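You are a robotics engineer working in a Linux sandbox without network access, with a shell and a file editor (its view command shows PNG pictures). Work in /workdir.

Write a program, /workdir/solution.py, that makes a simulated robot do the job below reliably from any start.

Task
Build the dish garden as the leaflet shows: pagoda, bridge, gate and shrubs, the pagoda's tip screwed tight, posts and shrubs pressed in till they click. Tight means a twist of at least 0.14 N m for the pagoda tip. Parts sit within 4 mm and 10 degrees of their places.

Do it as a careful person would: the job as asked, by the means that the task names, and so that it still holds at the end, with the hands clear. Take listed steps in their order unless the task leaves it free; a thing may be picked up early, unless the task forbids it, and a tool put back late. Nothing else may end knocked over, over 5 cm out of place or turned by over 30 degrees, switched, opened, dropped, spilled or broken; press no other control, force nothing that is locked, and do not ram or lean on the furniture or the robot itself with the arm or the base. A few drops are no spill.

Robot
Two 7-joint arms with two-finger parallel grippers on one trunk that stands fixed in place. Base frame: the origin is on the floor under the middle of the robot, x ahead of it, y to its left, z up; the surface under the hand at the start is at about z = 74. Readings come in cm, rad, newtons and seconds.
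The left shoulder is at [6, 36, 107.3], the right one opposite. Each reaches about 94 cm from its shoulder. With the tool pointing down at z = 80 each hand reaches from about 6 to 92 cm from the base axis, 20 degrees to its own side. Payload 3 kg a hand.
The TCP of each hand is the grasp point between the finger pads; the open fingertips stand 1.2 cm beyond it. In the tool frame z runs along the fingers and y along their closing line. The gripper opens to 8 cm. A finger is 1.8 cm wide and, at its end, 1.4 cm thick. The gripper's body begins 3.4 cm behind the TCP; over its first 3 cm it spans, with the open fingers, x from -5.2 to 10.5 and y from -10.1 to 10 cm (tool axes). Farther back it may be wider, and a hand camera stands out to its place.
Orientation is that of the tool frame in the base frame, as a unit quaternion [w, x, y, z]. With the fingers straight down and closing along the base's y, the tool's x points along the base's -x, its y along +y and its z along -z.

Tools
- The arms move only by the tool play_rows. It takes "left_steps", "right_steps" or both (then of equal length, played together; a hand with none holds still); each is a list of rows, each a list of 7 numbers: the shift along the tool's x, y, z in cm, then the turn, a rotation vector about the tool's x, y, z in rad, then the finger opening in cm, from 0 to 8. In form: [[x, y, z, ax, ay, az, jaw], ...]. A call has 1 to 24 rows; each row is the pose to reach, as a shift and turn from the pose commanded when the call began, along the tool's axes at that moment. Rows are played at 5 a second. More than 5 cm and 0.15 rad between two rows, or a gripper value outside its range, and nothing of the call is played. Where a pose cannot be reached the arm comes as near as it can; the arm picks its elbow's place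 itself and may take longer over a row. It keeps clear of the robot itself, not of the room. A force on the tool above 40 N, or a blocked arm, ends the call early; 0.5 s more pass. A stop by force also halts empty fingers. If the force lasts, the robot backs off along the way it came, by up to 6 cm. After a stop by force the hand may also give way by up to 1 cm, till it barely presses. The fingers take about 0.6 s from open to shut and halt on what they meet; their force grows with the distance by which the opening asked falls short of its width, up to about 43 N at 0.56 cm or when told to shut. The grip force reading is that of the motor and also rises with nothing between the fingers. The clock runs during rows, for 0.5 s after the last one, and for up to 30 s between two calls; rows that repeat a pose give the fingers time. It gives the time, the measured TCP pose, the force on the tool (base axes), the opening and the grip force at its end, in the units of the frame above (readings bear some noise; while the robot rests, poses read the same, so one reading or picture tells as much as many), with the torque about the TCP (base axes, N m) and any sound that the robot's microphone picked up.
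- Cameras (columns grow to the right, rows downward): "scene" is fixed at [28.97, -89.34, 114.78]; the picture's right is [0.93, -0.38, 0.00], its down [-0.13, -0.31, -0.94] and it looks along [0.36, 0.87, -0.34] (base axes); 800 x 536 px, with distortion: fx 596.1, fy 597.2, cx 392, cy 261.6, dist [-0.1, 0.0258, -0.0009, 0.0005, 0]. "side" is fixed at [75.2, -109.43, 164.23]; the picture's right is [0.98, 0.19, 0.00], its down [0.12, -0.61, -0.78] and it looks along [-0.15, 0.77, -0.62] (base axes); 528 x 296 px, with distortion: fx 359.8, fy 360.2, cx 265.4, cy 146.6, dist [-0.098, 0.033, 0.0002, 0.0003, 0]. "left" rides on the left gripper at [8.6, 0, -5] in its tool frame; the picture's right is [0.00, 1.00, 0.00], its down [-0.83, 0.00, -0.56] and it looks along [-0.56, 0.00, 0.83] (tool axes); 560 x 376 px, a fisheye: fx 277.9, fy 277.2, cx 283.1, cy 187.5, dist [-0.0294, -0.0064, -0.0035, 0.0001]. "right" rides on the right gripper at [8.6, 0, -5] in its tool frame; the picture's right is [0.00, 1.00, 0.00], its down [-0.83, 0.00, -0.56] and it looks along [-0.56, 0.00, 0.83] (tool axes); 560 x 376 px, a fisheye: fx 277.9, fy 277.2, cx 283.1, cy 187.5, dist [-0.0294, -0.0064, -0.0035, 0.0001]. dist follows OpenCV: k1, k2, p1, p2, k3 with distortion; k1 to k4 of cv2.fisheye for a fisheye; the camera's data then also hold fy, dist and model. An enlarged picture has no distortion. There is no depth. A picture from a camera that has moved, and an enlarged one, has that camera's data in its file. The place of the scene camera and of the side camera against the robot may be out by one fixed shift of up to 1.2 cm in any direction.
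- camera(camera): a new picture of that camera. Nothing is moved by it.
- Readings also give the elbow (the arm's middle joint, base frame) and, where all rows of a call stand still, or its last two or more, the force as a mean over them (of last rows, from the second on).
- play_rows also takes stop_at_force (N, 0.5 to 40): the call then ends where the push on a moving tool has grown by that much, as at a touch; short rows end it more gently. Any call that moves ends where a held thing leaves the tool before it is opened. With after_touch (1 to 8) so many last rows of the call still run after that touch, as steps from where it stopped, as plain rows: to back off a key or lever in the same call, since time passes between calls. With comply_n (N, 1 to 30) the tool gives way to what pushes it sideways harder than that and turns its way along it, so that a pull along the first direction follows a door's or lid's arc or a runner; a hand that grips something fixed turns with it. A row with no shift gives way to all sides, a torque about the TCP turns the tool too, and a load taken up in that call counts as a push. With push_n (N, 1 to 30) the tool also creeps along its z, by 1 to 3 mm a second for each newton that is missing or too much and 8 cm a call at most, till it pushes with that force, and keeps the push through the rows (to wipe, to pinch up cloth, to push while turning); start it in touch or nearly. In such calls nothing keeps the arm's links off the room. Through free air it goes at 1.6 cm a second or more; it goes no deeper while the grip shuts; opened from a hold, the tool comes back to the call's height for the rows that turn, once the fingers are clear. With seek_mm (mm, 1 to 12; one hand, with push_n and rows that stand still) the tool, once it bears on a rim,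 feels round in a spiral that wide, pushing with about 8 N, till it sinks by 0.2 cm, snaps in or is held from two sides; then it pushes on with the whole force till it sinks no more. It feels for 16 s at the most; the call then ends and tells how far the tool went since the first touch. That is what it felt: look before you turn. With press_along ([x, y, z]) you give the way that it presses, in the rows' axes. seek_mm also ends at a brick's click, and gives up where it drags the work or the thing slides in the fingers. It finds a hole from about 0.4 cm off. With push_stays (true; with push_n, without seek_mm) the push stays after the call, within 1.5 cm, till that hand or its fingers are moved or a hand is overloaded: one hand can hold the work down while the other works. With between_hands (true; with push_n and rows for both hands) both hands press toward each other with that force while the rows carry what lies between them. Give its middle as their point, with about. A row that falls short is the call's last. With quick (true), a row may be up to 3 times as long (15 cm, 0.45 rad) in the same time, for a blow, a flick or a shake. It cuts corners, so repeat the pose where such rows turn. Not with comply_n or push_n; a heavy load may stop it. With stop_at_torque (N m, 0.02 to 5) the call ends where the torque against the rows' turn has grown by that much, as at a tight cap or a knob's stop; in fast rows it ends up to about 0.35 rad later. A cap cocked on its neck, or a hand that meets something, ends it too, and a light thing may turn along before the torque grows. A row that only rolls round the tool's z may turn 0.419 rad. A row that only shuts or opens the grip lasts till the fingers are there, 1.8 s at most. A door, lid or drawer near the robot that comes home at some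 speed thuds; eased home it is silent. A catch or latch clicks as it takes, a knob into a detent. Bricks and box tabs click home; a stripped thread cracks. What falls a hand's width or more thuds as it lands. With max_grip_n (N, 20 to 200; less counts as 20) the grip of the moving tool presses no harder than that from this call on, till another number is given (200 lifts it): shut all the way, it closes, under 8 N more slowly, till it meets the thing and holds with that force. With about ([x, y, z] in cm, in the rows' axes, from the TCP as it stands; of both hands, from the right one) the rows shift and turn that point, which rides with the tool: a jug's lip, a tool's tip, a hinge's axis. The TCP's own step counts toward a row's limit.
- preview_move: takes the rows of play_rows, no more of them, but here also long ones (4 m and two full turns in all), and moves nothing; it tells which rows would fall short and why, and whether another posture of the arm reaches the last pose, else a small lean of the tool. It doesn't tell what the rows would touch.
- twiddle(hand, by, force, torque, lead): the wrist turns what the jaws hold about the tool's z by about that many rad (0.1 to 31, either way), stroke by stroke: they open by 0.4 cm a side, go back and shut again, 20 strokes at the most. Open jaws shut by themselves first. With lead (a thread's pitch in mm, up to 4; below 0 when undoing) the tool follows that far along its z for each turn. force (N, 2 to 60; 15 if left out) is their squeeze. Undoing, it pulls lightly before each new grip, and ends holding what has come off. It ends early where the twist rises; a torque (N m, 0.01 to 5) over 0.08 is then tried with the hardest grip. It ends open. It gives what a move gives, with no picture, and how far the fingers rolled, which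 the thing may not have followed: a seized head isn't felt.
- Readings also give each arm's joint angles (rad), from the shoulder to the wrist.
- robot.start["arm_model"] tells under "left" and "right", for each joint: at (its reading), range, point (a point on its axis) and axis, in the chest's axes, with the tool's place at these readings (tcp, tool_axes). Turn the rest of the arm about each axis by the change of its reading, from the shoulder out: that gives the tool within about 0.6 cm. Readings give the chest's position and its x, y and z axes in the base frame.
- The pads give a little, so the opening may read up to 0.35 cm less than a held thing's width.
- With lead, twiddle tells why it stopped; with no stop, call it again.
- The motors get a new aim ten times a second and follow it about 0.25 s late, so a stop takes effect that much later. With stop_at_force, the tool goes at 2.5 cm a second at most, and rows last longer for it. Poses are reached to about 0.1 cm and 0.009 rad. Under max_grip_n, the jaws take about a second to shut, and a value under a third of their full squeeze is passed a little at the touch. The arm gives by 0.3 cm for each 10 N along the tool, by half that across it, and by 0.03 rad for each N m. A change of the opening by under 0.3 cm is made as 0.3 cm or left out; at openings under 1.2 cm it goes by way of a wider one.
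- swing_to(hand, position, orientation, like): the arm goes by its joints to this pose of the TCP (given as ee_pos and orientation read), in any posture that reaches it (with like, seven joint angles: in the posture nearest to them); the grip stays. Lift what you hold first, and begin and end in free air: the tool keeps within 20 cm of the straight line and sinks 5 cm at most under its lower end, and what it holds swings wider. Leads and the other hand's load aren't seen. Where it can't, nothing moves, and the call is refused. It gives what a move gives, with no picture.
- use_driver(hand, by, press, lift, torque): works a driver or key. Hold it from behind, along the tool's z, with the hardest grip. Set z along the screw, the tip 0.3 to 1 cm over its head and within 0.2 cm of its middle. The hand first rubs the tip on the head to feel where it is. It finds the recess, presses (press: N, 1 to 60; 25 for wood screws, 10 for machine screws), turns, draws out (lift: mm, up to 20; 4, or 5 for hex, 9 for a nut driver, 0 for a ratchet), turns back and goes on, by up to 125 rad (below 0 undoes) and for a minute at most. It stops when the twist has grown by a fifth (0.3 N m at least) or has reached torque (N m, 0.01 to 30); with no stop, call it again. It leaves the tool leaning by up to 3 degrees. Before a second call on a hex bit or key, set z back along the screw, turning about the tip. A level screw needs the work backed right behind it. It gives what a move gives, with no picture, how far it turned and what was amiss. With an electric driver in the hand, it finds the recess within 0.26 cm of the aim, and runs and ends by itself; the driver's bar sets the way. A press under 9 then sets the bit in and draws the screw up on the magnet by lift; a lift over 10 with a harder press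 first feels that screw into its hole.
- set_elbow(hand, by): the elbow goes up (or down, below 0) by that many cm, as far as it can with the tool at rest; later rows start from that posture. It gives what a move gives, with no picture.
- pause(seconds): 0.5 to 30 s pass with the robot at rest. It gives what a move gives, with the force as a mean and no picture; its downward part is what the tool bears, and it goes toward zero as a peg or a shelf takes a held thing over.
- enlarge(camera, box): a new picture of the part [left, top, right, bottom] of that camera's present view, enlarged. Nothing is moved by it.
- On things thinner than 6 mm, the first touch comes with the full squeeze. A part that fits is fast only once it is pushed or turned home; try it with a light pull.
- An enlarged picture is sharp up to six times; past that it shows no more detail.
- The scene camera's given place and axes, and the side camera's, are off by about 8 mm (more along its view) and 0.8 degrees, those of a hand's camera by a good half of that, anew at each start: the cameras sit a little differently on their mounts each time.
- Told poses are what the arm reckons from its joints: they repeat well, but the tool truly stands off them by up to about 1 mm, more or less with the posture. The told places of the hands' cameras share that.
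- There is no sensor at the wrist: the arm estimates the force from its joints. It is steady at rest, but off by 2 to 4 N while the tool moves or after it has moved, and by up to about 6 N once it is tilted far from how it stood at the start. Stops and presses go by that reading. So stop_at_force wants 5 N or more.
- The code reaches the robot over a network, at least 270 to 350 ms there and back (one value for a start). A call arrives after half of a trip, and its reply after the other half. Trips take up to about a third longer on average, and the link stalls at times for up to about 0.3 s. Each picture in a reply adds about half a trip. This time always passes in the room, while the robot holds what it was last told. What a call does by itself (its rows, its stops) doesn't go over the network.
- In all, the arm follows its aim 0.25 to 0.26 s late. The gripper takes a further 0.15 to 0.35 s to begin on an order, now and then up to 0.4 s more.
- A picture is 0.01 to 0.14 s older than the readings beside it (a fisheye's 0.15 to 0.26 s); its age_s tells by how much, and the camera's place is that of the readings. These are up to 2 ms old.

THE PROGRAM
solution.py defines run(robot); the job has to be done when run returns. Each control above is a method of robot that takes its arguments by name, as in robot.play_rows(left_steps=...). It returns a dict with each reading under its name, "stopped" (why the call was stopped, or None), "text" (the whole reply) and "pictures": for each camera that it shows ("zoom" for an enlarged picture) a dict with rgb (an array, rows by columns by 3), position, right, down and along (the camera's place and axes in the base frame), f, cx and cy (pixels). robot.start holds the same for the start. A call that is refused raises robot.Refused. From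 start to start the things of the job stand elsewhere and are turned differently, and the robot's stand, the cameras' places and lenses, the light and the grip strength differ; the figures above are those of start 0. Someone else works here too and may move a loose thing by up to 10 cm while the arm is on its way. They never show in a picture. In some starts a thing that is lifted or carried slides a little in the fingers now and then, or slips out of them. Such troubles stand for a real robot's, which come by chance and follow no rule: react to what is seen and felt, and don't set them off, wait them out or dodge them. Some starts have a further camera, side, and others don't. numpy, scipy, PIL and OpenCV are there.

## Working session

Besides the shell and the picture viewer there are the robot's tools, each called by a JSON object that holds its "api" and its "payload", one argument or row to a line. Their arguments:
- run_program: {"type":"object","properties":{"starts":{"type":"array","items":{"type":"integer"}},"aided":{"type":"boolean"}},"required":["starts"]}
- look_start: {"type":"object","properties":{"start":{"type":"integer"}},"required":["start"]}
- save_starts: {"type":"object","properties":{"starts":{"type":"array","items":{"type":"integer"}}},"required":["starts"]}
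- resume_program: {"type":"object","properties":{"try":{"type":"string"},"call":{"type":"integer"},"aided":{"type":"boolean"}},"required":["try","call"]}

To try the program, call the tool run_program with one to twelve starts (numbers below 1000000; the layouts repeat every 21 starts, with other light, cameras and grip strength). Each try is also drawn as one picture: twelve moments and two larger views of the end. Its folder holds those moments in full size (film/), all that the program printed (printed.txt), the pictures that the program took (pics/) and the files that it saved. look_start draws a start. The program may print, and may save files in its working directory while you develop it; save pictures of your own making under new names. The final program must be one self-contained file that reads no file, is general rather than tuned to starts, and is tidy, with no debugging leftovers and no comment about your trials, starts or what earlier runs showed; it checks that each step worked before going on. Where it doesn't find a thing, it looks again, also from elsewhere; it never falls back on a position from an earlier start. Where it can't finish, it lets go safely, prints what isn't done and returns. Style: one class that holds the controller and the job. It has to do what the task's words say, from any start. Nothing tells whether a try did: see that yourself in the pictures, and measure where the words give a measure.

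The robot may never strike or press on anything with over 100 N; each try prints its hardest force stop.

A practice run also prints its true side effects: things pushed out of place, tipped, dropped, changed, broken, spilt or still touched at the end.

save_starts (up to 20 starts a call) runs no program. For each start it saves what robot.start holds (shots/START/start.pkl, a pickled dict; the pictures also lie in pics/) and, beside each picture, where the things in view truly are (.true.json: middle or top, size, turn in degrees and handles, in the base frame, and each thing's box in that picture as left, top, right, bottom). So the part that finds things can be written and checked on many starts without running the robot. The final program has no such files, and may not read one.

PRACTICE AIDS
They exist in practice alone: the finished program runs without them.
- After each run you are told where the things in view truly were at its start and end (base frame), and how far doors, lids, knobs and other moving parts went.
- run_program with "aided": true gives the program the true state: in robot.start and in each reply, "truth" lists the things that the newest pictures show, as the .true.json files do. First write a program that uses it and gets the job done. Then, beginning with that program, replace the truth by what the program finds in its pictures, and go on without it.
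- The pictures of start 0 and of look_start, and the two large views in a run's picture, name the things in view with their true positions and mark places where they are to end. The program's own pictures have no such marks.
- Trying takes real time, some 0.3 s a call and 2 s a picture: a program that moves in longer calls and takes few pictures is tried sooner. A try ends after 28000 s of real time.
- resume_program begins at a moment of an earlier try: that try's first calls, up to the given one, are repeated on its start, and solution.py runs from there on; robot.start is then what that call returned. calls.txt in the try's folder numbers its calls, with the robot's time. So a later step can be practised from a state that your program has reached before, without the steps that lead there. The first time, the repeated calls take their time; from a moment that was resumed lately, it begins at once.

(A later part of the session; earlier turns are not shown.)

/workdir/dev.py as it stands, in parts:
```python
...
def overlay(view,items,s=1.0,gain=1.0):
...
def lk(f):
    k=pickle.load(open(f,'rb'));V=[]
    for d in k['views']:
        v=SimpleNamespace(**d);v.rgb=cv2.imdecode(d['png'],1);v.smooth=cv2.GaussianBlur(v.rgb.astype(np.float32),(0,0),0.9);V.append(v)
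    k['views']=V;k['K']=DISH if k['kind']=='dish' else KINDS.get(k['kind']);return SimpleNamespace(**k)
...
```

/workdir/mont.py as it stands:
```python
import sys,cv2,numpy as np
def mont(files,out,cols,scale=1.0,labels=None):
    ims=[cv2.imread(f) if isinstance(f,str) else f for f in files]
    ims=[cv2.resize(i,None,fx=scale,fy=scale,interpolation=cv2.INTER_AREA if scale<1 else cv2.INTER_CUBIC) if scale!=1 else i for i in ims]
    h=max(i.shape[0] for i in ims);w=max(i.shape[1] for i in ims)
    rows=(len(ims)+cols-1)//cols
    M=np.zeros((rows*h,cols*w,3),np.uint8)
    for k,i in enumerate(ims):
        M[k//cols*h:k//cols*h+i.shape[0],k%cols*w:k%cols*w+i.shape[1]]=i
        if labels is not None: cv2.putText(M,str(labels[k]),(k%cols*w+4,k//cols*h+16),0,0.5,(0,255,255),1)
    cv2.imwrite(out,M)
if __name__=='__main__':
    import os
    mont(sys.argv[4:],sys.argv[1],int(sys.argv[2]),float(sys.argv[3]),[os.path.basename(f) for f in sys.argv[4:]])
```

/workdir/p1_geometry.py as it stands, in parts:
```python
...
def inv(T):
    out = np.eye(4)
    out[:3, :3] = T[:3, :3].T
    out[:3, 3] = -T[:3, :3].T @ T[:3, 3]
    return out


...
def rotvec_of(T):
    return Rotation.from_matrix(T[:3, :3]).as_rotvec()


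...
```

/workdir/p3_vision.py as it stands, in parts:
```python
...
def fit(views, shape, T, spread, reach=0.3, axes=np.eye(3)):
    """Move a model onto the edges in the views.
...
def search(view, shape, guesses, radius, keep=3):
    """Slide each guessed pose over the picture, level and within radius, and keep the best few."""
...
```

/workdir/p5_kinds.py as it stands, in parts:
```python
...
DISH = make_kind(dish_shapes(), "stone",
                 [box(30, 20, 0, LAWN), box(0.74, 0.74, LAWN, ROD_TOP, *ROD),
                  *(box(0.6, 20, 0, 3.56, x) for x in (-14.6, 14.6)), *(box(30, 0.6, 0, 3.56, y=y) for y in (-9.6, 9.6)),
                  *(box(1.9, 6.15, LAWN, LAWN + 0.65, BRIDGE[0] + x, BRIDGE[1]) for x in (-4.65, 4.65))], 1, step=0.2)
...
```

```bash
cd /workdir && sed -n 330,650p p7_job.py; cat x_log.py x_survey.py dev.py sk.py sub.py build.py
```

```text
    def examine(self, hand, view, uv, colour):
        """Take a close look at a patch of colour, and note the missing part that it turns out to be."""
        wanted = [thing for thing in self.doubtful() if thing.kind.colour == colour]
        point = on_level(view, uv, TABLE + 1.5)
        known = screens_in(view, self.thing_boxes(*self.doubtful()))
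        if not wanted or hidden(view.T[:3, 3], point[None], known, -0.3)[0]:
            return
        floors = self.floors(point)
        point = on_level(view, uv, floors[0] + 1.5)
        close = self.zoom(hand, point, 2.5 + max(thing.kind.radius for thing in wanted), *self.doubtful())
        fell = any(thing.fell for thing in wanted)
        merit, T, kind = max(((*identify(close, project(close, point)[0], kind, floors, fell), kind)
                              for name, kind in KINDS.items() if any(thing.name == name for thing in wanted)),
                             key=lambda found: found[0])
        if merit > kind.proof - 0.25:
            here = [thing for thing in wanted if thing.T is not None
                    and np.linalg.norm(centre(thing.kind, thing.T) - centre(kind, T)) < 2.5]
            if all(thing.sure < merit for thing in here):
                for thing in here:
                    thing.T = None
                thing = min((t for t in wanted if t.kind is kind), key=lambda t: t.sure * (t.T is not None))
                if thing.T is None or thing.sure < merit:
                    thing.T, thing.sure = unrolled(kind, T), merit

    def find_rack_parts(self):
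        hand, middle = self.hands[int(self.rack[1, 3] < 0)], carry(self.rack, Z * 4)
        things = {name: self.loose(name) for name, _ in RACK_PLACES}
        things = [things[name].pop() for name, _ in RACK_PLACES]
        for thing, (_, place) in zip(things, RACK_PLACES):
            thing.T = self.rack @ place
        if any(self.watch(hand, middle, spin, 5, 36) for spin in (0, 20, -20)):
            for thing in things:
                self.confirm(hand, thing)

    def close_views(self, hand, step, thing, T):
        """Views of a part at T over its place from all cameras, each aligned on what the part goes into."""
        base, kind, B, goal = self.base(step)
        low = min(goal[2, 3], TABLE + LAWN + 3)
        point, views = centre(thing.kind, T), []
        radius = (point[2] - low) / 2 + thing.kind.radius + 2
        for camera in (hand, self.scene, self.other(hand)):
            own = camera is hand
            view = self.zoom(camera, point if own else point - Z * (point[2] - low) / 2,
                             thing.kind.radius + 3 if own else radius, thing, base)
            screens = view.screens
            view.screens = screens + screens_in(view, boxes_at(T, thing.kind.boxes))
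            seen, share = fit([view], kind.shape, B, (0.2, 0.2, 0.2, 0.1, 0.1, 0.3), 0.3)
            view.screens = screens + [place_solid(B, planes) for planes in kind.shape.solids]
            if share > 0.45:
                view.T = B @ inv(seen) @ view.T
            if share > 0.45 or own:
                views.append(view)
        return views

    def measure_held(self, hand, views):
        """Update how the part sits in the fingers. Returns the share of its edges that were found."""
        kind, T, best = hand.load.kind, hand.load.T, (None, -1.0)
        sway = 5 if kind.round else 0.4
        for slid in (0, 10, -10, 22, -22, 36, -36):
            guess = hand.T @ turn(Y, slid) @ hand.grasp
            found = fit(views, kind.shape, guess, (0.3, 0.15, 0.3, sway, 5, sway), 0.5 if slid else 0.3, hand.T[:3, :3])
            best = max(best, (found[0], found[1] - 0.05 * bool(slid)), key=lambda b: b[1])
            if best[1] > 0.8:
                break
        if best[1] > 0.45:
            hand.load.T = nearest_alike(kind, best[0], T) if kind.round else best[0]
            hand.grasp = inv(hand.T) @ hand.load.T
        return best[1]

    # ----------------------------------------------------------------------------- planning

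    def seatings(self, hand, thing, step, grips):
        """For each grip, the cost of seating the part with it and the goal pose that is best for it."""
        goals = alike(thing.kind, self.goal(step))
        poses = [Q @ grip.pose for grip in grips for Q in goals]
        cost = self.rate(hand, poses, np.repeat([grip.width for grip in grips], len(goals)), thing, step.entry + 1.5)
        cost = cost.reshape(len(grips), -1)
        return cost.min(1), [goals[k] for k in cost.argmin(1)]

    def free_spots(self, thing, count):
        spots = np.array([shift(x, y, TABLE) for x in range(38, 80, 3) for y in range(-45, 46, 3)])
        room = clearance(spots, [box(0, 0, 2, 2)], self.obstacles(thing)[1:], 13)
        between = (thing.T[:2, 3] + self.dish[:2, 3]) / 2
        score = np.where(room > thing.kind.radius + 1.5,
                         0.6 * room - 0.1 * np.linalg.norm(spots[:, :2, 3] - between, axis=1), -np.inf)
        chosen = []
        for k in np.argsort(-score):
            if np.isfinite(score[k]) and len(chosen) < count and all(gap(spots[k], S) > 9 for S in chosen):
                chosen.append(spots[k])
        return chosen

    def resting_places(self, thing, step):
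        """Places on the table for a change of grip, each with the cost of finishing the step from there."""
        rest = resting(thing.kind, thing.kind.rests[0])
        places = [S @ turn(Z, yaw) for S in self.free_spots(thing, 8) for yaw in range(0, 360, 30)]
        grips, onward = grips_of(thing.kind, rest, 0.0), np.full(len(places), 20.0)
        for hand in self.hands:
            cost = self.seatings(hand, thing, step, grips)[0] + [grip.cost for grip in grips]
            for k in np.argsort(cost)[:6]:
                if np.isfinite(cost[k]) and places:
                    poses = [S @ rest @ grips[k].pose for S in places]
                    onward = np.minimum(onward, cost[k] + self.rate(hand, poses, grips[k].width, thing, 5))
        return places, onward

    def plan(self, thing, step):
        """The best way on with a part: how to hold it, and whether to seat it or lay it down next."""
        starts = []
        for hand in self.hands:
            if hand.load is thing:
                starts = [(hand, [SimpleNamespace(pose=inv(hand.grasp), width=hand.width, cost=0.0)], np.zeros(1))]
                break
            grips = grips_of(thing.kind, thing.T, lowest(thing.kind, thing.T))
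            cost = self.rate(hand, [thing.T @ g.pose for g in grips], [g.width for g in grips], thing, 5)
            index = np.flatnonzero(np.isfinite(cost))
            if len(index):
                starts.append((hand, [grips[k] for k in index], np.array([cost[k] + grips[k].cost for k in index])))
        plans = [SimpleNamespace(cost=np.inf)]
        for hand, grips, cost in starts:
            onward, goals = self.seatings(hand, thing, step, grips)
            k = np.argmin(cost + onward)
            plans.append(SimpleNamespace(cost=cost[k] + onward[k], hand=hand, grip=grips[k], then="seat",
                                         T=goals[k] @ grips[k].pose))
        if min(plan.cost for plan in plans) > 2.5:
            places, onward = self.resting_places(thing, step)
            for hand, grips, cost in starts:
                for k in np.argsort(cost)[:8]:
                    for P in set_down_poses(thing.kind, grips[k]) if places else ():
                        total = 2 + cost[k] + onward + self.rate(hand, [S @ P for S in places], grips[k].width, thing, 5)
                        plans.append(SimpleNamespace(cost=total.min(), hand=hand, grip=grips[k], then="rest",
                                                     T=places[total.argmin()] @ P))
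        return min(plans, key=lambda plan: plan.cost)

    # ----------------------------------------------------------------------------- handling

    def opening(self, T, width, thing):
        """How far the jaws can open round a part at the tool pose T."""
        obstacles = self.obstacles(thing)[1:]
        return next((width + more for more in (1.6, 1.1)
                     if clearance([T], finger_boxes(width + more), obstacles)[0] > 0.1), width + 0.7)

    def pick(self, hand, thing, grip):
        kind, planned = thing.kind, thing.T @ grip.pose
        jaw = self.opening(planned, grip.width, thing)
        above = moved(planned, Z * 5)
        self.travel(hand, above, line(above, planned), jaw)
        if not self.confirm(hand, thing):
            self.lose(thing, "is no longer where it was")
        P = nearest_alike(kind, thing.T, planned @ inv(grip.pose)) @ grip.pose
        if gap(P, planned) > 0.3 and not np.isfinite(self.rate(hand, [P], grip.width, thing, 5)[0]):
            raise Setback(f"the {thing.name} needs another grip")
        self.go(hand, moved(P, Z * 4), jaw=self.opening(P, grip.width, thing))
        if not self.go(hand, P, 0.3, stop_at_force=7) and hand.T[2, 3] > P[2, 3] + 0.3:
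            self.rise(hand, 5)
            self.lose(thing, "is in the way of the fingers")
        self.set_jaw(hand, 0.0, max_grip_n=kind.squeeze)
        if abs(hand.width - grip.width) > (0.7 if kind.round else 0.3):
            self.set_jaw(hand, jaw)
            self.rise(hand, 5)
            self.lose(thing, "was not caught")
        hand.load, hand.grasp = thing, shift(y=-(inv(hand.T) @ P)[1, 3]) @ inv(hand.T) @ P @ inv(grip.pose)
        threaded = np.linalg.norm(carry(inv(self.dish), thing.T[:3, 3])[:2] - ROD) < 1
        self.rise(hand, max(4.0, threaded * (TABLE + ROD_TOP + 1.5 - thing.T[2, 3])))
        self.measure_held(hand, [self.zoom(hand, centre(kind, thing.T), kind.radius + 1, thing)])

    def release(self, hand):
        thing, hand.load = hand.load, None
        self.set_jaw(hand, self.opening(hand.T, hand.width, thing))
        self.rise(hand, 4)

    def lay_down(self, hand, P):
        thing, above = hand.load, moved(P, Z * 4)
        self.travel(hand, above, line(above, P))
        self.go(hand, moved(P, Z * 0.8), 0.5, stop_at_force=5)
        self.go(hand, moved(P, -Z * 0.3), 0.08, stop_at_force=5)
        self.release(hand)
        kind, point = thing.kind, centre(thing.kind, thing.T)
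        view = self.zoom(hand, point, kind.radius + 2.5, thing)
        merit, T = identify(view, project(view, point)[0], kind, [TABLE])
        thing.T = unrolled(kind, T) if merit > 0.45 else None

    def line_up(self, hand, step):
        """Bring the held part just over the mouth of its seat. Returns the tool pose that seats it."""
        thing = hand.load
        for _ in range(3):
            if self.measure_held(hand, self.close_views(hand, step, thing, thing.T)) < 0.45:
                raise Setback(f"the {thing.name} does not show clearly in the fingers")
            P = nearest_alike(thing.kind, self.goal(step), thing.T) @ inv(hand.grasp)
            off = np.linalg.norm((P - hand.T)[:2, 3]) + twist(P, hand.T) / 15
            self.settle(hand, moved(P, Z * (step.entry + 0.5)))
            if off < 0.4:
                break
        return P

    def lower(self, hand, P, entry):
        """Go down to P till something is touched, slowly at the mouth and at the end. Returns the height left."""
        heights = np.r_[np.arange(entry + 0.4, max(entry - 2.0, 0.5), -0.12), np.arange(entry - 2.0, 0.5, -0.4),
                        np.arange(0.5, -0.25, -0.08)]
        self.play(hand, [moved(P, Z * h) for h in heights if P[2, 3] + h < hand.T[2, 3]], stop_at_force=5)
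        return hand.T[2, 3] - P[2, 3]

    def seek(self, hand, P, force):
        """Feel round for the way in. Returns the height left."""
        self.play(hand, [hand.T] * 3, push_n=force, seek_mm=3, press_along=(-hand.T[2, :3]).tolist())
        return hand.T[2, 3] - P[2, 3]

    def press(self, hand):
        """Push straight down, harder each time, till there is a click."""
        for force in (14, 22, 30, 38):
            if self.clicked:
                break
            give = force * (-0.015 * Z - 0.015 * hand.T[2, 2] * hand.T[:3, 2])
            ramp = np.r_[np.linspace(0.2, 1, 9), 1, 1, 1, 0.7, 0.35, 0, 0]
            self.play(hand, [moved(hand.T, give * share) for share in ramp], stop_at_force=38)
        return self.clicked

    def seat(self, hand, step, P):
        thing, above = hand.load, moved(P, Z * (step.entry + 1.5))
        self.travel(hand, above, line(above, P))
        for _ in range(4):
            P, self.clicked = self.line_up(hand, step), False
            left = self.lower(hand, P, step.entry)
            if left > 0.3:
                left = self.seek(hand, P, 8)
            if left < 0.35 and (not step.clicks or self.press(hand)):
                step.thing = thing
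                self.release(hand)
                return
            self.rise(hand, step.entry + 1.0 - left)
        raise Setback(f"the {thing.name} does not go in")

    def check(self, hand, step):
        """Look whether the step's part sits in its place; one that does not is loose again."""
        thing, goal = step.thing, self.goal(step)
        views = self.close_views(hand, step, thing, goal)
        T, share = fit(views, thing.kind.shape, goal, (0.3, 0.3, 0.3, 4, 4, 4), 0.3)
        seated = nearest_alike(thing.kind, goal, T)
        if share > 0.45 and gap(T, goal) < 0.35 and twist(T, seated) < 8 and likeness(views[0], thing.kind, T) > 0.15:
            thing.T = T if step.name == "deck" else goal
            return
        step.thing, step.done = None, False
        self.lose(thing, "does not sit in its place")

    def tighten(self, step):
        """Take the tip from straight above and screw it down."""
        thing = step.thing
        spins = [tool_at(carry(self.goal(step), Z * 1.4), spin) for spin in range(-90, 91, 15)]
        costs = {hand.name: ndimage.maximum_filter1d(self.rate(hand, spins, 2.8, thing, 4), 5) for hand in self.hands}
        hand = min(self.hands, key=lambda h: costs[h.name].min())
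        P = spins[costs[hand.name].argmin()]
        self.park(self.other(hand), [P])
        self.travel(hand, moved(P, Z * 4), line(moved(P, Z * 4), P), 4.5)
        view = self.zoom(hand, centre(thing.kind, thing.T), 4, thing)
        T, share = fit([view], thing.kind.shape, thing.T, (0.3, 0.3, 0.02, 3, 3, 1), 0.3)
        P = moved(P, (T - thing.T)[:3, 3] * (share > 0.5))
        self.settle(hand, moved(P, Z * 2))
        self.go(hand, P, 0.2, stop_at_force=6)
        for _ in range(4):
            self.read(self.call("twiddle", hand=hand.name, by=25, force=15, torque=0.19, lead=1.0))
            tight = "rose to the torque" in self.reply["text"]
            if tight:
                break
        self.set_jaw(hand, 4.5)
        self.rise(hand, 4)
        if not tight:
            raise Setback("the tip does not get tight")
        return hand

    # ------------------------------------------------------------------------------ the job

    def advance(self, step):
        """One more move toward the end of a step."""
        if step.thing:
            hand = self.tighten(step) if step.name == "tip" else self.last_hand
            self.check(hand, step)
            step.done = True
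            return
        held = [hand.load for hand in self.hands if hand.load]
        if not held and any(thing.T is None for thing in self.things):
            self.find_parts()
        things = held or [thing for thing in self.loose(step.name) if thing.T is not None]
        plans = [(self.plan(thing, step), thing) for thing in things]
        plan, thing = min(plans, key=lambda p: p[0].cost, default=(None, None))
        if plan is None or not np.isfinite(plan.cost):
            raise Setback(f"the {step.name} can't be " + ("reached" if plans else "found"))
        hand = self.last_hand = plan.hand
        self.park(self.other(hand), [thing.T @ plan.grip.pose, plan.T])
        if not held:
            self.pick(hand, thing, plan.grip)
        elif plan.then == "rest":
            self.lay_down(hand, plan.T)
        else:
            self.seat(hand, step, plan.T)

    def build(self):
        self.survey()
        if self.rack is not None:
            self.find_rack_parts()
        for step in self.steps:
            for _ in range(24):
                if step.done:
                    break
                try:
                    self.advance(step)
                except Setback as setback:
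                    print(f"Trying again: {setback}.")
            if not step.done:
                break
        for hand in self.hands:
            self.park(hand)
        left = [step.name for step in self.steps if not step.done]
        print("Not done: " + ", ".join(left) if left else "The dish garden is built.")


def run(robot):
    Gardener(robot).build()
import sys,pickle,time,traceback,copy,os
np.set_printoptions(suppress=True,precision=2,linewidth=220)
_fit,_identify,_refine,_calibrate=fit,identify,refine,calibrate
G=None
def rv(T): return np.degrees(rotvec_of(T))
def slim(v):
    d={k:x for k,x in vars(v).items() if k not in('rgb','smooth','chart')};d['png']=cv2.imencode('.png',v.rgb)[1];return d
def keep(tag,views,**meta):
    pickle.dump(dict(views=[slim(v) for v in views],**meta),open('k%04d_%s.pk'%(G.n,tag.replace(' ','_')),'wb'))
def kname(kind): return next((n for n,k in KINDS.items() if k is kind),'?')
def identify(view,uv,kind,floors,fallen=False):
    m,T=_identify(view,uv,kind,floors,fallen)
    if m>.45: print('    ident #%d'%G.n,kname(kind),'%.2f'%m,centre(kind,T),'tilt %.0f'%angle(T[:3,2],Z))
    if getattr(G,'idn',0)!=G.n or m>G.idm: G.idn,G.idm=G.n,m;keep('id',[view],T=T,kind=kname(kind),uv=uv,floors=floors,merit=m)
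    return m,T
def refine(view,kind,T):
    if sys._getframe(1).f_code.co_name=='identify': return _refine(view,kind,T)
    m,P=_refine(view,kind,T);print('    confirm #%d'%G.n,kname(kind),'%.2f'%m,'d',centre(kind,P)-centre(kind,T),'%.1f'%twist(P,T));keep('conf',[view],T=P,T0=T,kind=kname(kind));return m,P
def calibrate(views,shape,T):
    D,E,s=_calibrate(views,shape,T);print('calib',len(views),'share %.2f'%s,D[:3,3],'%.2f'%yaw_of(D),[np.r_[e[:3,3],rv(e)] for e in E]);keep('cal',views,T=D,kind='dish');return D,E,s
class Logged(Gardener):
    def __init__(self,robot):
        global G;G=self;self.n=0;self.truth={};self.all=[];self.t0=time.time();super().__init__(robot)
    def call(self,control,**a):
        self.n+=1;r=super().call(control,**a)
        for t in r.get('truth',[]): self.truth[t['name']]=t;self.all.append(t)
        if control not in('camera','enlarge'):
            h=a.get('hand') or ('left' if 'left_steps' in a else 'right')
            if r['stopped'] or r.get('heard') or control!='play_rows':
                print('      #%d'%self.n,h[0],np.array(r[h+'_ee_pos']),'F',np.array(r[h+'_force']),'w',r[h+'_gripper_width'],'|',(r['stopped'] or '').split('): ')[-1][:48],'|',r.get('heard') or '',*[l for l in r['text'].split('\n') if 'went since' in l or 'rolled' in l])
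        return r
    def view_of(self,camera,picture,skip):
        v=super().view_of(camera,picture,skip);v.n=self.n;return v
    def play(self,hand,poses,jaw=None,**o):
        ok=super().play(hand,poses,jaw,**o)
        if not ok and not self.reply['stopped']: print('      LAG #%d'%self.n,hand.name,hand.T[:3,3],'%.2f %.1f'%(gap(hand.T,poses[-1]),twist(hand.T,poses[-1])),hand.joints)
        return ok
    def unwind(self,hand): print('    UNWIND',hand.name,hand.T[:3,3],hand.joints);super().unwind(hand)
    def survey(self):
        super().survey();f=lambda T:None if T is None else np.r_[T[:2,3],yaw_of(T)]
        print('survey t',self.reply['t'],'dish',f(self.dish),'rack',f(self.rack),'leaflet',f(self.leaflet),'wall',self.wall,'scene',self.scene.eye[:3,3],rv(self.scene.eye))
    def find_parts(self):
        super().find_parts();print('  find_parts #%d'%self.n,[(t.name,t.T is not None and round(t.sure,2)) for t in self.doubtful()]);self.dump('parts')
    def dump(self,tag):
        pickle.dump(dict(dish=self.dish,rack=self.rack,leaflet=self.leaflet,wall=self.wall,things=[(t.name,t.T,t.fell) for t in self.things],steps=[(next((i for i,t in enumerate(self.things) if t is s.thing),None),s.done) for s in self.steps],
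            hands=[dict(T=h.T,joints=h.joints,eye=h.eye,white=h.white,jaw=h.jaw,width=h.width,arm=h.arm,mount=h.mount,load=next((i for i,t in enumerate(self.things) if t is h.load),None),grasp=getattr(h,'grasp',None)) for h in self.hands],scene=self.scene.eye),open('s%04d_%s.pk'%(self.n,tag),'wb'))
    def advance(self,step): self.dump('adv');super().advance(step)
    def plan(self,thing,step):
        t0=time.time();p=super().plan(thing,step);held=any(h.load for h in self.hands)
        tl=lambda P:'%.0f/%.0f'%(np.degrees(np.arctan2(-P[2,0],-P[2,2])),np.degrees(np.arctan2(P[0,1],P[1,1])))
        print('  ' if held else '== #%d t%.0f '%(self.n,self.reply['t'])+step.name,'plan %.2f'%p.cost,*((p.hand.name,'w%.1f'%p.grip.width,tl(thing.T@p.grip.pose),p.then,tl(p.T),p.T[:3,3] if p.then!='seat' else '') if np.isfinite(p.cost) else ()),'%.1fs'%(time.time()-t0));return p
    def close_views(self,hand,step,thing,T):
        global fit
        out=[]
        def spy(views,shape,B,*a):
            D,s=_fit(views,shape,B,*a);out.append('%s %.2f %s'%(views[0].name[0],s,(D@inv(B)@T-T)[:3,3]));return D,s
        fit=spy
        try: V=super().close_views(hand,step,thing,T)
        finally: fit=_fit
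        print('    reg',' | '.join(out));self.V=V;return V
    def measure_held(self,hand,views):
        T0=hand.load.T;g0=hand.grasp;s=super().measure_held(hand,views);k=hand.load.kind;R=hand.T[:3,:3]
        each=['%s %.2f'%(v.name[0],find_edges(v,k.shape,hand.load.T,.04).found.sum()/max(1,len(outline(v,k.shape,hand.load.T).index))) for v in views]
        print('    held #%d %.2f'%(self.n,s),'w',hand.width,'d(tool)',(hand.load.T-T0)[:3,3]@R,rv(hand.grasp@inv(g0)),*each if len(views)>1 else '');keep('held',views,T=hand.load.T,T0=T0,kind=hand.load.name,tool=hand.T);return s
    def lower(self,hand,P,entry):
        h=super().lower(hand,P,entry);print('    lower left %.2f'%h,(hand.T-P)[:2,3]);return h
    def seek(self,hand,P,force):
        h=super().seek(hand,P,force);print('    seek left %.2f'%h,(hand.T-P)[:2,3]);return h
    def press(self,hand):
        T=hand.T;n=self.n;ok=super().press(hand);print('    press',ok,'calls',self.n-n,(hand.T-T)[:3,3]);return ok
    def check(self,hand,step):
        thing,goal=step.thing,self.goal(step)
        try: super().check(hand,step)
        finally:
            if hasattr(self,'V'):
                T,s=_fit(self.V,thing.kind.shape,goal,(0.3,0.3,0.3,4,4,4),0.3)
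                print('    check #%d %.2f like %.2f'%(self.n,s,likeness(self.V[0],thing.kind,T)),(inv(goal)@T)[:3,3],rv(inv(goal)@T));keep('check',self.V,T=T,T0=goal,kind=thing.name)
def run(robot):
    g=Logged(robot)
    try: g.build()
    except Exception: print(traceback.format_exc())
    print('END t',g.reply['t'],'calls',g.n,'real %.0f'%(time.time()-g.t0))
def run(robot):
    g=Logged(robot)
    try:
        g.survey();g.find_rack_parts();g.find_parts();out=[]
        for t in g.things:
            if t.T is not None:
                c=centre(t.kind,t.T);e=[x for x in g.truth.values() if t.name.split()[-1] in x['name']]
                d=min([np.linalg.norm((c-x['centre'])[:2]) for x in g.all if t.name.split()[-1] in x['name'] and (' ' not in t.name or t.name in x['name'])] or [99]);out.append('%s %.2f %.1f %d'%(t.name,t.sure,d,angle(t.T[:3,2],Z)))
        print('RES',' | '.join(out))
    except Exception: print(traceback.format_exc())
    print('END t',g.reply['t'],'calls',g.n,'real %.0f'%(time.time()-g.t0))
import pickle,glob,sys,os
for _f in sorted(glob.glob('/workdir/p[0-9]_*.py')): exec(compile(open(_f).read(),_f,'exec'))
from mont import mont
np.set_printoptions(suppress=True,linewidth=160,precision=3)
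def lv(f,corr=np.eye(4)):
    z=pickle.load(open(f,'rb')); v=make_view(z,corr); v.z=z
    if 'pose' in z:
        v.tool=np.eye(4); v.tool[:3,3]=z['pose'][0]; v.tool[:3,:3]=z['pose'][1]
    return v
def overlay(view,items,s=1.0,gain=1.0):
    im=np.clip(view.rgb[:,:,::-1]*float(gain),0,255).astype(np.uint8)
    im=cv2.resize(im,None,fx=s,fy=s,interpolation=cv2.INTER_CUBIC)
    for m,T in items:
        e=find_edges(view,m,T,0.04)
        for i,p in enumerate(e.uv):
            q=(p+0.5)*s-0.5
            cv2.circle(im,(int(q[0]*16),int(q[1]*16)),14,(0,255,0) if e.found[i]>0.5 else (255,0,255),-1,cv2.LINE_AA,4)
    return im
def ortho(view,T,xr,yr,s):
    xs=np.arange(xr[0],xr[1],1/s);ys=np.arange(yr[1],yr[0],-1/s);A,B=np.meshgrid(xs,ys)
    uv=project(view,carry(T,np.c_[A.ravel(),B.ravel(),0*A.ravel()])).reshape(*A.shape,2).astype(np.float32)
    return cv2.remap(np.ascontiguousarray(view.rgb[:,:,::-1]),uv,None,cv2.INTER_CUBIC)
def grid(im,xr,yr,s,st=1,gain=1):
    im=np.clip(im*float(gain),0,255).astype(np.uint8)
    for x in np.arange(np.ceil(xr[0]/st)*st,xr[1],st):
        u=int(round((x-xr[0])*s)); cv2.putText(im,'%g'%x,(u-6,im.shape[0]-4),0,0.4,(0,255,255),1)
        for y in np.arange(np.ceil(yr[0]/st)*st,yr[1],st):
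            v=int(round((yr[1]-y)*s)); cv2.drawMarker(im,(u,v),(255,255,0),0,5,1)
            cv2.putText(im,'%g'%y,(0,v+4),0,0.4,(0,255,255),1)
    return im
def shapefit(groups,build,par,free,step=0.15,reach=0.2,spread=(2,2,.3,1,1,20),vs=(0.04,0.05),eye=None,quiet=False):
    """groups: list of [views,T]; joint fit of shape params, poses, per view offsets, optional hand-eye (view.hand index)"""
    par=dict(par); nf=len(free); views=[v for g in groups for v in g[0]]; ne=0 if eye is None else 6*len(eye)
    n=nf+6*len(groups)+6*len(views)+ne
    rad=np.repeat([1,np.pi/180],3)
    prior=np.r_[np.full(nf,1/0.3**2),np.tile(1/(np.array(spread)*rad+1e-6)**2,len(groups)),np.tile(1/(np.repeat(vs,3)*rad)**2,len(views)),np.tile(1/(np.repeat([.4,.4],3)*rad)**2,ne//6)]
    tot=np.zeros(n)
    def pts(par,ref):
        out=[]
        for (e,_),(e0,_) in zip(build(**par),build(**ref)):
            for (a,b,*_),(a0,b0,*_) in zip(e,e0):
                c=max(1,int(np.linalg.norm(b0-a0)/step)); out+=[a+(b-a)*(i+.5)/c for i in range(c)]
        return np.array(out)
    for w in narrowing(reach)+[0.04]*2:
        m=model(build(**par),step); D=[(pts({**par,k:par[k]+1e-3},par)-m.points)/1e-3 for k in free]
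        H=np.diag(prior);b=-prior*tot;tot[:nf]=0;b[:nf]=0;vi=0;fo=ex=0;mm=[]
        for gi,g in enumerate(groups):
            for v in g[0]:
                T=g[1];s=find_edges(v,m,T,w);J=np.zeros((len(s.index),n))
                if len(s.index):
                    for k in range(nf): J[:,k]=(s.slope*(D[k][s.index]@T[:3,:3].T)).sum(1)
                    o=nf+6*gi;J[:,o:o+6]=np.c_[s.slope,np.cross(s.points-T[:3,3],s.slope)]
                    Jc=-np.c_[s.slope@v.T[:3,:3],np.cross(s.points-v.T[:3,3],s.slope)@v.T[:3,:3]]
                    o=nf+6*len(groups)+6*vi;J[:,o:o+6]=Jc
                    if ne: o=n-ne+6*v.hand;J[:,o:o+6]=Jc
                    H+=J.T@(J*s.weight[:,None]);b+=J.T@(s.weight*s.miss);fo+=s.found.sum();ex+=len(s.index);mm+=list(abs(s.miss))
                vi+=1
        d=np.linalg.solve(H,b);tot+=d
        for k in range(nf): par[free[k]]+=d[k]
        for gi,g in enumerate(groups):
            e=d[nf+6*gi:nf+6*gi+6];g[1]=pose(g[1][:3,3]+e[:3],e[3:])@pose(-g[1][:3,3])@g[1]
        for vi,v in enumerate(views):
            e=d[nf+6*len(groups)+6*vi:][:6]+(d[n-ne+6*v.hand:][:6] if ne else 0);v.T=v.T@pose(e[:3],e[3:])
    if not quiet:
        print({k:round(float(par[k]),3) for k in free},'share %.2f med %.2f'%(fo/ex,np.median(mm)))
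        for g in groups: print('  pose',g[1][:3,3],np.degrees(rotvec_of(g[1])))
        print('  view rms',np.sqrt((tot[nf+6*len(groups):n-ne].reshape(-1,6)**2).mean(0))/rad)
        if ne: print('  eye',tot[n-ne:].reshape(-1,6)/rad)
    return par,m,(tot[n-ne:].reshape(-1,6) if ne else None)
def lk(f):
    k=pickle.load(open(f,'rb'));V=[]
    for d in k['views']:
        v=SimpleNamespace(**d);v.rgb=cv2.imdecode(d['png'],1);v.smooth=cv2.GaussianBlur(v.rgb.astype(np.float32),(0,0),0.9);V.append(v)
    k['views']=V;k['K']=DISH if k['kind']=='dish' else KINDS.get(k['kind']);return SimpleNamespace(**k)
def kf(run,n): return sorted(glob.glob('/workdir/runs/%s*/k%04d_*.pk'%(run,n)))[0]
# sk.py RUNPREFIX cols size [-r] n n n : overlays of kept views
from dev import *
run,cols,size=sys.argv[1],int(sys.argv[2]),int(sys.argv[3]);ims=[];lab=[]
raw='-r' in sys.argv
for n in [a for a in sys.argv[4:] if a!='-r']:
    r=run
    if ':' in n: r,n=n.split(':')
    k=lk(kf(r,int(n)))
    for v in k.views:
        g=np.clip(120/np.median(v.rgb),1,2.2)
        ims.append(overlay(v,[(k.K.shape,k.T)] if k.T is not None and not raw else [],size/max(v.rgb.shape[:2]),g));lab.append('%s %s %s'%(n,v.name,k.kind))
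mont(ims,'v/a.png',cols,1,lab)
def sub(f,a,b,n=1):
    f='/workdir/'+f;s=open(f).read(); assert s.count(a)>=1,(f,a); open(f,'w').write(s.replace(a,b) if n==0 else s.replace(a,b,n))
def between(f,a,b,new):
    f='/workdir/'+f;s=open(f).read();i=s.index(a);j=s.index(b,i+1);open(f,'w').write(s[:i]+new+s[j:])
import glob,sys
s=''.join(open(f).read() for f in sorted(glob.glob('/workdir/p[0-9]_*.py')))
for f in sys.argv[1:]: s+='\n\n'+open(f).read()
open('/workdir/solution.py','w').write(s.rstrip()+'\n')
```

```bash
cd /workdir && ls runs/031_start2 runs/031_start3 | head -60; cat > t5.py <<'E'
from dev import *
import time
for f in sorted(glob.glob('runs/03[01]*/k*_cal.pk')):
    k=lk(f);T=k.T
    for v in k.views: v.T=v.told
    out=[]
    for v in k.views:
        seen,s=fit([v],DISH.shape,(search(v,DISH.shape,[T],2.0)+[T])[0],(1,1,1,1,1,2))
        e=inv(v.told)@T@inv(seen)@v.told
        out.append('%s %.2f %s'%(v.name[0],s,np.round(np.r_[e[:3,3],np.degrees(rotvec_of(e))],1)))
    print(f,T[:3,3]);print('  '+'\n  '.join(out))
E
python3 t5.py | head -70
```

```text
runs/031_start2:
calls.txt
film
film.png
k0024_cal.pk
k0028_conf.pk
k0029_conf.pk
k0030_conf.pk
k0031_conf.pk
k0034_id.pk
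k0035_id.pk
k0036_id.pk
k0037_id.pk
k0038_id.pk
k0039_id.pk
k0040_id.pk
k0041_id.pk
k0042_id.pk
k0043_id.pk
k0044_id.pk
k0045_id.pk
k0046_id.pk
k0047_id.pk
k0048_id.pk
k0049_id.pk
k0050_id.pk
k0051_id.pk
k0052_id.pk
k0053_id.pk
k0056_id.pk
k0057_id.pk
k0058_id.pk
k0059_id.pk
k0060_id.pk
k0061_id.pk
k0064_id.pk
k0065_id.pk
k0066_id.pk
k0067_id.pk
k0068_id.pk
k0069_id.pk
k0072_id.pk
k0073_id.pk
k0074_id.pk
pics
printed.txt
s0074_parts.pk
solution.py

runs/031_start3:
calls.txt
film
film.png
k0028_cal.pk
k0032_conf.pk
k0033_conf.pk
k0034_conf.pk
k0035_conf.pk
k0038_id.pk
k0039_id.pkTraceback (most recent call last):
  File "/workdir/t5.py", line 4, in <module>
    k=lk(f);T=k.T
  File "/workdir/dev.py", line 73, in lk
    v=SimpleNamespace(**d);v.rgb=cv2.imdecode(d['png'],1);v.smooth=cv2.GaussianBlur(v.rgb.astype(np.float32),(0,0),0.9);V.append(v)
                                              ~^^^^^^^
KeyError: 'png'
```

View /workdir/start0/pics/000_scene.png

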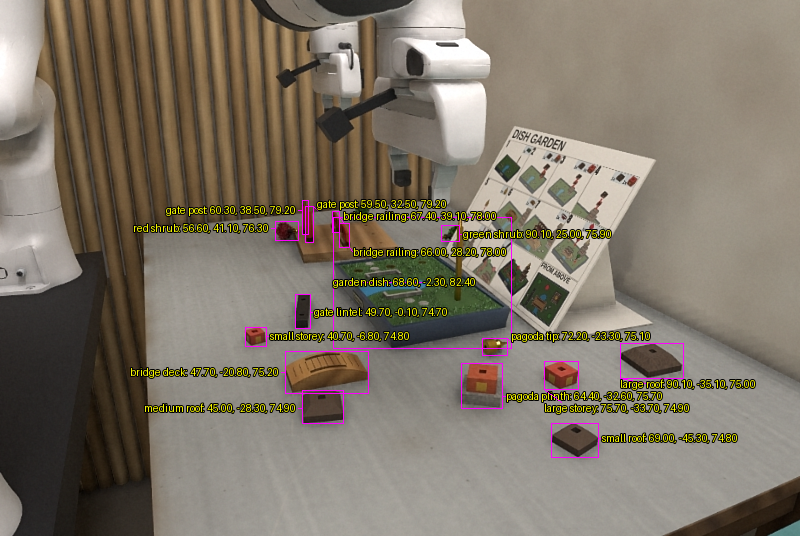

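```bash
cd /workdir && sed -i 's/runs\/03\[01\]/runs\/031/' t5.py && python3 t5.py | head -70
```

```text
runs/031_start1/k0026_cal.pk [68.962 -2.765 73.987]
  l 1.00 [-0.1  0.2 -0.4  0.7 -0.3  0.3]
  l 0.98 [-0.1  0.2 -0.4  0.5 -0.1  0.3]
  l 0.99 [-0.1  0.3 -0.2  0.6 -0.3  0.3]
  r 1.00 [-0.1  0.   0.1  0.   0.4  0.1]
  r 0.98 [-0.2  0.   0.1  0.   0.3  0.1]
  r 0.99 [-0.2  0.2  0.1  0.   0.5  0.1]
  r 1.00 [-0.1  0.1  0.1  0.1  0.4  0.1]
runs/031_start2/k0024_cal.pk [71.038  2.097 73.996]
  l 0.69 [ 0.5 -0.4 -0.3  0.1 -0.1 -0.6]
  l 0.73 [ 0.5  0.1 -0.2  0.3  0.2  0. ]
  l 0.90 [ 0.5  0.1  0.1 -0.  -0.2 -0.5]
  r 0.99 [ 0.4 -0.1  0.2 -0.2  0.1  0.1]
  r 0.98 [ 0.3 -0.1  0.3 -0.2  0.1  0.1]
  r 0.99 [ 0.3 -0.1  0.2 -0.2  0.2  0.2]
runs/031_start3/k0028_cal.pk [60.146  1.043 73.997]
  l 0.98 [ 0.1  0.1 -0.2  0.1  0.1 -0.3]
  l 0.98 [ 0.1  0.1 -0.2  0.   0.  -0.2]
  l 0.96 [ 0.1  0.1 -0.1  0.1  0.1 -0.2]
  l 0.99 [ 0.1  0.2 -0.1  0.1  0.1 -0.2]
  r 0.88 [ 0.7  0.3  0.3  0.2 -0.6 -0.2]
  r 0.85 [ 0.4  0.2  0.3 -0.4  0.3  0.1]
  r 0.85 [ 0.3 -0.   0.2 -0.3 -0.1  0. ]
  r 0.89 [ 0.2  0.1  0.  -0.1  0.5  0.1]
runs/031_start4/k0026_cal.pk [68.52   3.589 73.984]
  l 0.97 [ 0.2  0.6 -0.   0.3 -0.4  0.1]
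  l 0.97 [ 0.3  0.6 -0.   0.3 -0.4  0.1]
  l 0.98 [ 0.1  0.7  0.   0.3 -0.3  0.1]
  l 0.98 [ 0.1  0.6  0.1  0.2 -0.3  0.1]
  r 0.98 [ 0.  -0.  -0.1  0.2  0.1 -0.1]
  r 0.99 [ 0.   0.  -0.1  0.4 -0.2 -0.2]
  r 0.98 [ 0.1  0.  -0.   0.2 -0.2 -0.2]
runs/031_start5/k0024_cal.pk [71.576 -9.922 74.004]
  l 0.90 [-0.6  0.3  0.3  0.2  0.2 -0.3]
  l 0.99 [-0.3  0.1  0.5 -0.3 -0.1 -0.6]
  r 0.92 [-0.   0.3  0.3  0.3 -0.4 -0. ]
  r 0.98 [-0.1  0.1  0.5 -0.2 -0.1  0.1]
  r 0.99 [ 0.   0.   0.5 -0.1 -0.3  0.1]
  r 0.99 [-0.   0.1  0.5 -0.2 -0.3  0.1]
runs/031_start6/k0024_cal.pk [70.917 -1.175 74.001]
  l 1.00 [ 0.2  0.1  0.7 -0.3  0.3  0.2]
  l 0.98 [0.3 0.2 0.7 0.  0.3 0.2]
  l 0.91 [ 0.5  0.5  0.4 -0.  -0.3 -0.1]
  r 0.99 [ 0.   0.   0.3  0.  -0.2 -0.3]
  r 1.00 [ 0.2  0.2  0.3  0.3 -0.3 -0.3]
  r 0.92 [ 0.1  0.3  0.2  0.4 -0.2 -0.2]
```

```bash
cd /workdir && cat > t6.py <<'E'
from dev import *
ims=[];lab=[]
for f,idx in (('runs/031_start2/k0024_cal.pk',(0,1,2)),('runs/031_start3/k0028_cal.pk',(4,5,7))):
    k=lk(f);T=k.T
    for i in idx:
        v=k.views[i];v.T=v.told
        seen,s=fit([v],DISH.shape,(search(v,DISH.shape,[T],2.0)+[T])[0],(1,1,1,1,1,2))
        ims.append(overlay(v,[(DISH.shape,seen)],520/max(v.rgb.shape[:2]),np.clip(120/np.median(v.rgb),1,2.2)));lab.append('%s %.2f'%(v.name,s))
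mont(ims,'v/a.png',3,1,lab)
E
python3 t6.py; grep calib runs/031*/printed.txt
```

```text
runs/031_start1/printed.txt:calib 7 share 0.99 [68.96 -2.77 73.99] -89.39 [array([-0.04,  0.2 , -0.34,  0.54, -0.29,  0.26]), array([-0.14,  0.09,  0.13,  0.09,  0.38,  0.07])]
runs/031_start2/printed.txt:calib 6 share 0.82 [71.04  2.1  74.  ] -89.75 [array([ 0.36, -0.51, -0.23, -0.65, -0.01, -0.17]), array([ 0.25, -0.11,  0.22, -0.17,  0.19,  0.12])]
runs/031_start3/printed.txt:calib 8 share 0.88 [60.15  1.04 74.  ] 177.66 [array([ 0.11,  0.1 , -0.16,  0.04,  0.04, -0.23]), array([0.25, 0.3 , 0.1 , 0.11, 0.37, 0.17])]
runs/031_start4/printed.txt:calib 7 share 0.99 [68.52  3.59 73.98] -82.92 [array([ 0.24,  0.6 ,  0.  ,  0.22, -0.42,  0.09]), array([ 0.08, -0.01, -0.07,  0.24, -0.17, -0.2 ])]
runs/031_start5/printed.txt:calib 6 share 0.99 [71.58 -9.92 74.  ] -88.12 [array([-0.44, -0.04,  0.47, -0.36, -0.01, -0.56]), array([-0.04,  0.04,  0.52, -0.17, -0.24,  0.1 ])]
runs/031_start6/printed.txt:calib 6 share 0.99 [70.92 -1.18 74.  ] -88.58 [array([ 0.22,  0.14,  0.7 , -0.31,  0.25,  0.24]), array([ 0.14,  0.15,  0.33,  0.23, -0.33, -0.31])]
```

View /workdir/v/a.png

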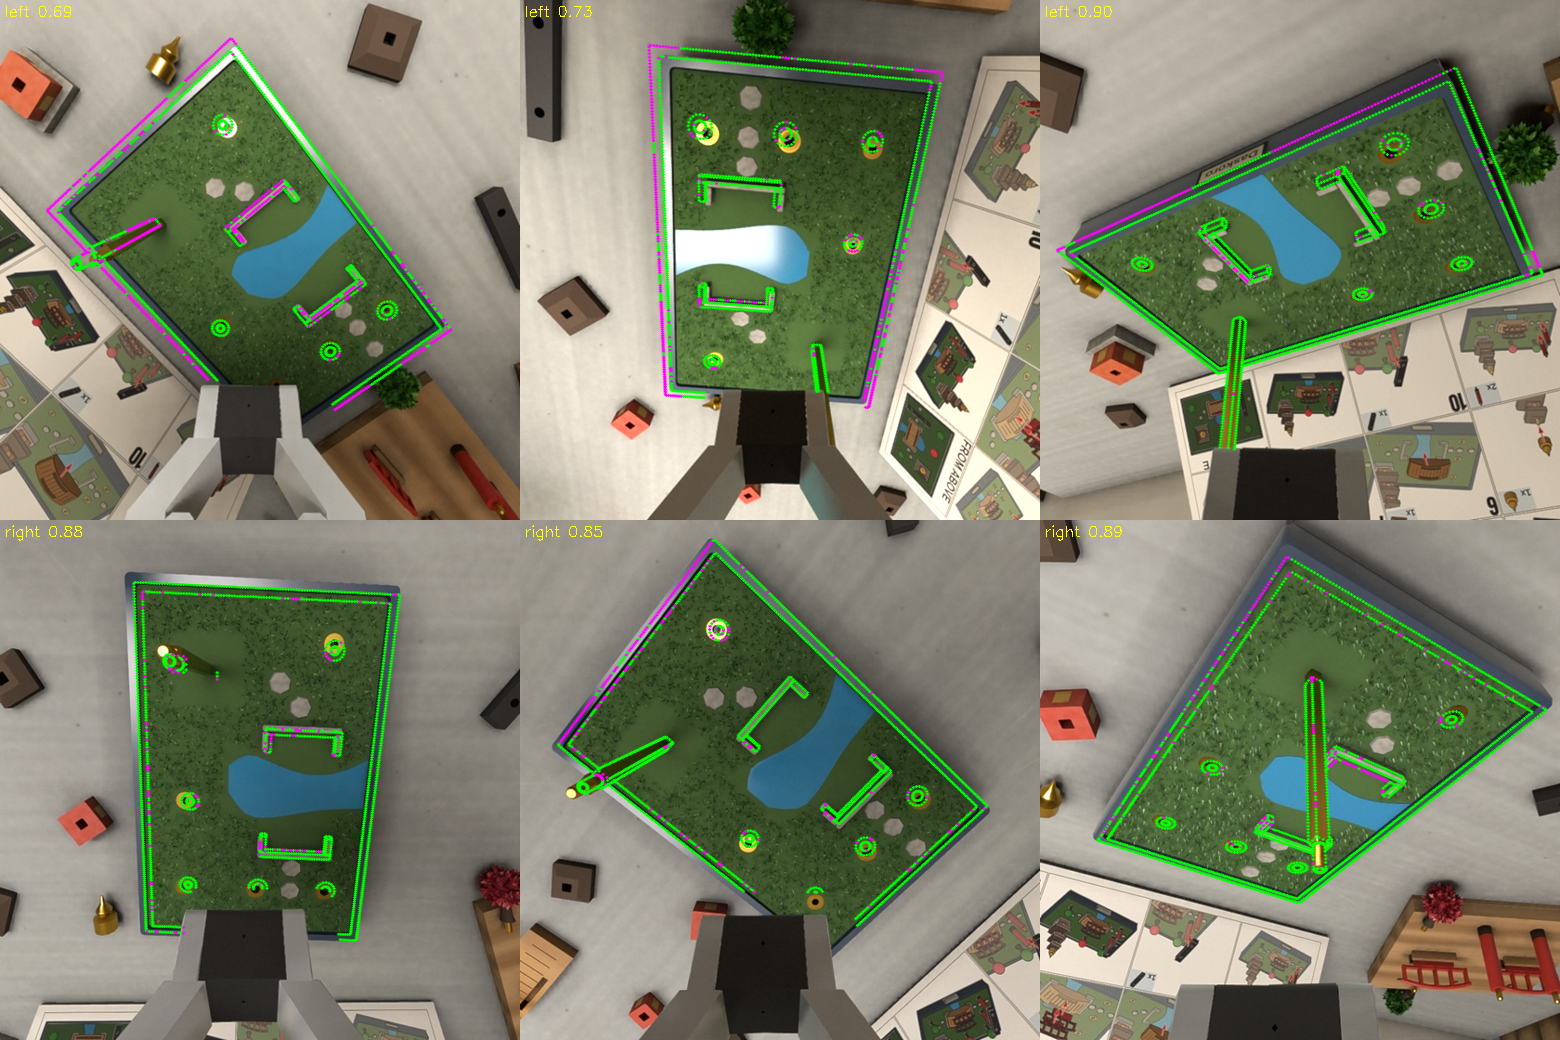

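```bash
cd /workdir && ls runs/031_start2/pics | sed -n 1,40p | tr '\n' ' '; cat runs/031_start2/pics/$(ls runs/031_start2/pics | grep zoom.json | sed -n 7p); sed -n 20,30p runs/031_start2/calls.txt | cut -c1-200; grep survey runs/031*/printed.txt
```

```text
000_left.json 000_left.png 000_right.json 000_right.png 000_scene.json 000_scene.png 000_side.json 000_side.png 002_left.json 002_left.png 005_right.json 005_right.png 007_left.json 007_left.png 010_right.json 010_right.png 014_zoom.json 014_zoom.png 018_zoom.json 018_zoom.png 021_zoom.json 021_zoom.png 025_zoom.json 025_zoom.png 029_zoom.json 029_zoom.png 032_zoom.json 032_zoom.png 035_zoom.json 035_zoom.png 038_zoom.json 038_zoom.png 039_zoom.json 039_zoom.png 040_zoom.json 040_zoom.png 041_zoom.json 041_zoom.png 044_left.json 044_left.png {"position": [9.2, -100.99, 142.12], "right": [0.879, -0.4768, 0.0], "down": [-0.2014, -0.3713, -0.9064], "along": [0.4321, 0.7968, -0.4224], "f": 1795.8, "cx": 330.7, "cy": 209.0, "age_s": 0.077}20 53.9 s play_rows
21 54.9 s play_rows
22 55.2 s enlarge
23 59.0 s play_rows
24 59.4 s enlarge
25 64.4 s play_rows
26 64.7 s enlarge
27 75.8 s play_rows
28 76.1 s enlarge
29 76.9 s enlarge
30 77.7 s enlarge
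runs/031_start1/printed.txt:survey t 69.0 dish [ 68.96  -2.77 -89.39] rack [ 75.1   27.53 -90.06] leaflet [ 82.87  -6.03 -89.36] wall 59.5 scene [ 2.17  0.91 -2.17] [-0.61 -0.05  0.68]
runs/031_start2/printed.txt:survey t 64.4 dish [ 71.04   2.1  -89.75] rack [ 75.44  32.08 -90.66] leaflet [ 84.76  -1.49 -89.7 ] wall 64.0 scene [-0.78  0.09  0.23] [ 0.57 -0.28 -0.53]
runs/031_start3/printed.txt:survey t 73.3 dish [ 60.15   1.04 177.66] rack [ 79.12  36.23 -68.43] leaflet [ 85.55  -0.9  -90.37] wall 64.5 scene [ 0.16  0.95 -2.48] [-0.42 -0.58  0.28]
runs/031_start4/printed.txt:survey t 70.5 dish [ 68.52   3.59 -82.92] rack [ 73.16  35.59 -81.56] leaflet [ 85.33  -0.97 -90.37] wall 64.5 scene [-0.6   0.3   1.04] [0.26 0.17 0.09]
runs/031_start5/printed.txt:survey t 63.4 dish [ 71.58  -9.92 -88.12] rack [ 75.    22.26 -90.09] leaflet [ 84.28 -12.58 -87.64] wall 54.5 scene [ 1.23 -0.32  1.55] [0.59 0.11 0.61]
runs/031_start6/printed.txt:survey t 66.0 dish [ 70.92  -1.18 -88.58] rack [ 75.07  27.43 -89.94] leaflet [ 85.33  -5.99 -89.96] wall 59.5 scene [0.69 0.47 0.23] [-0.09  0.25  0.07]
```

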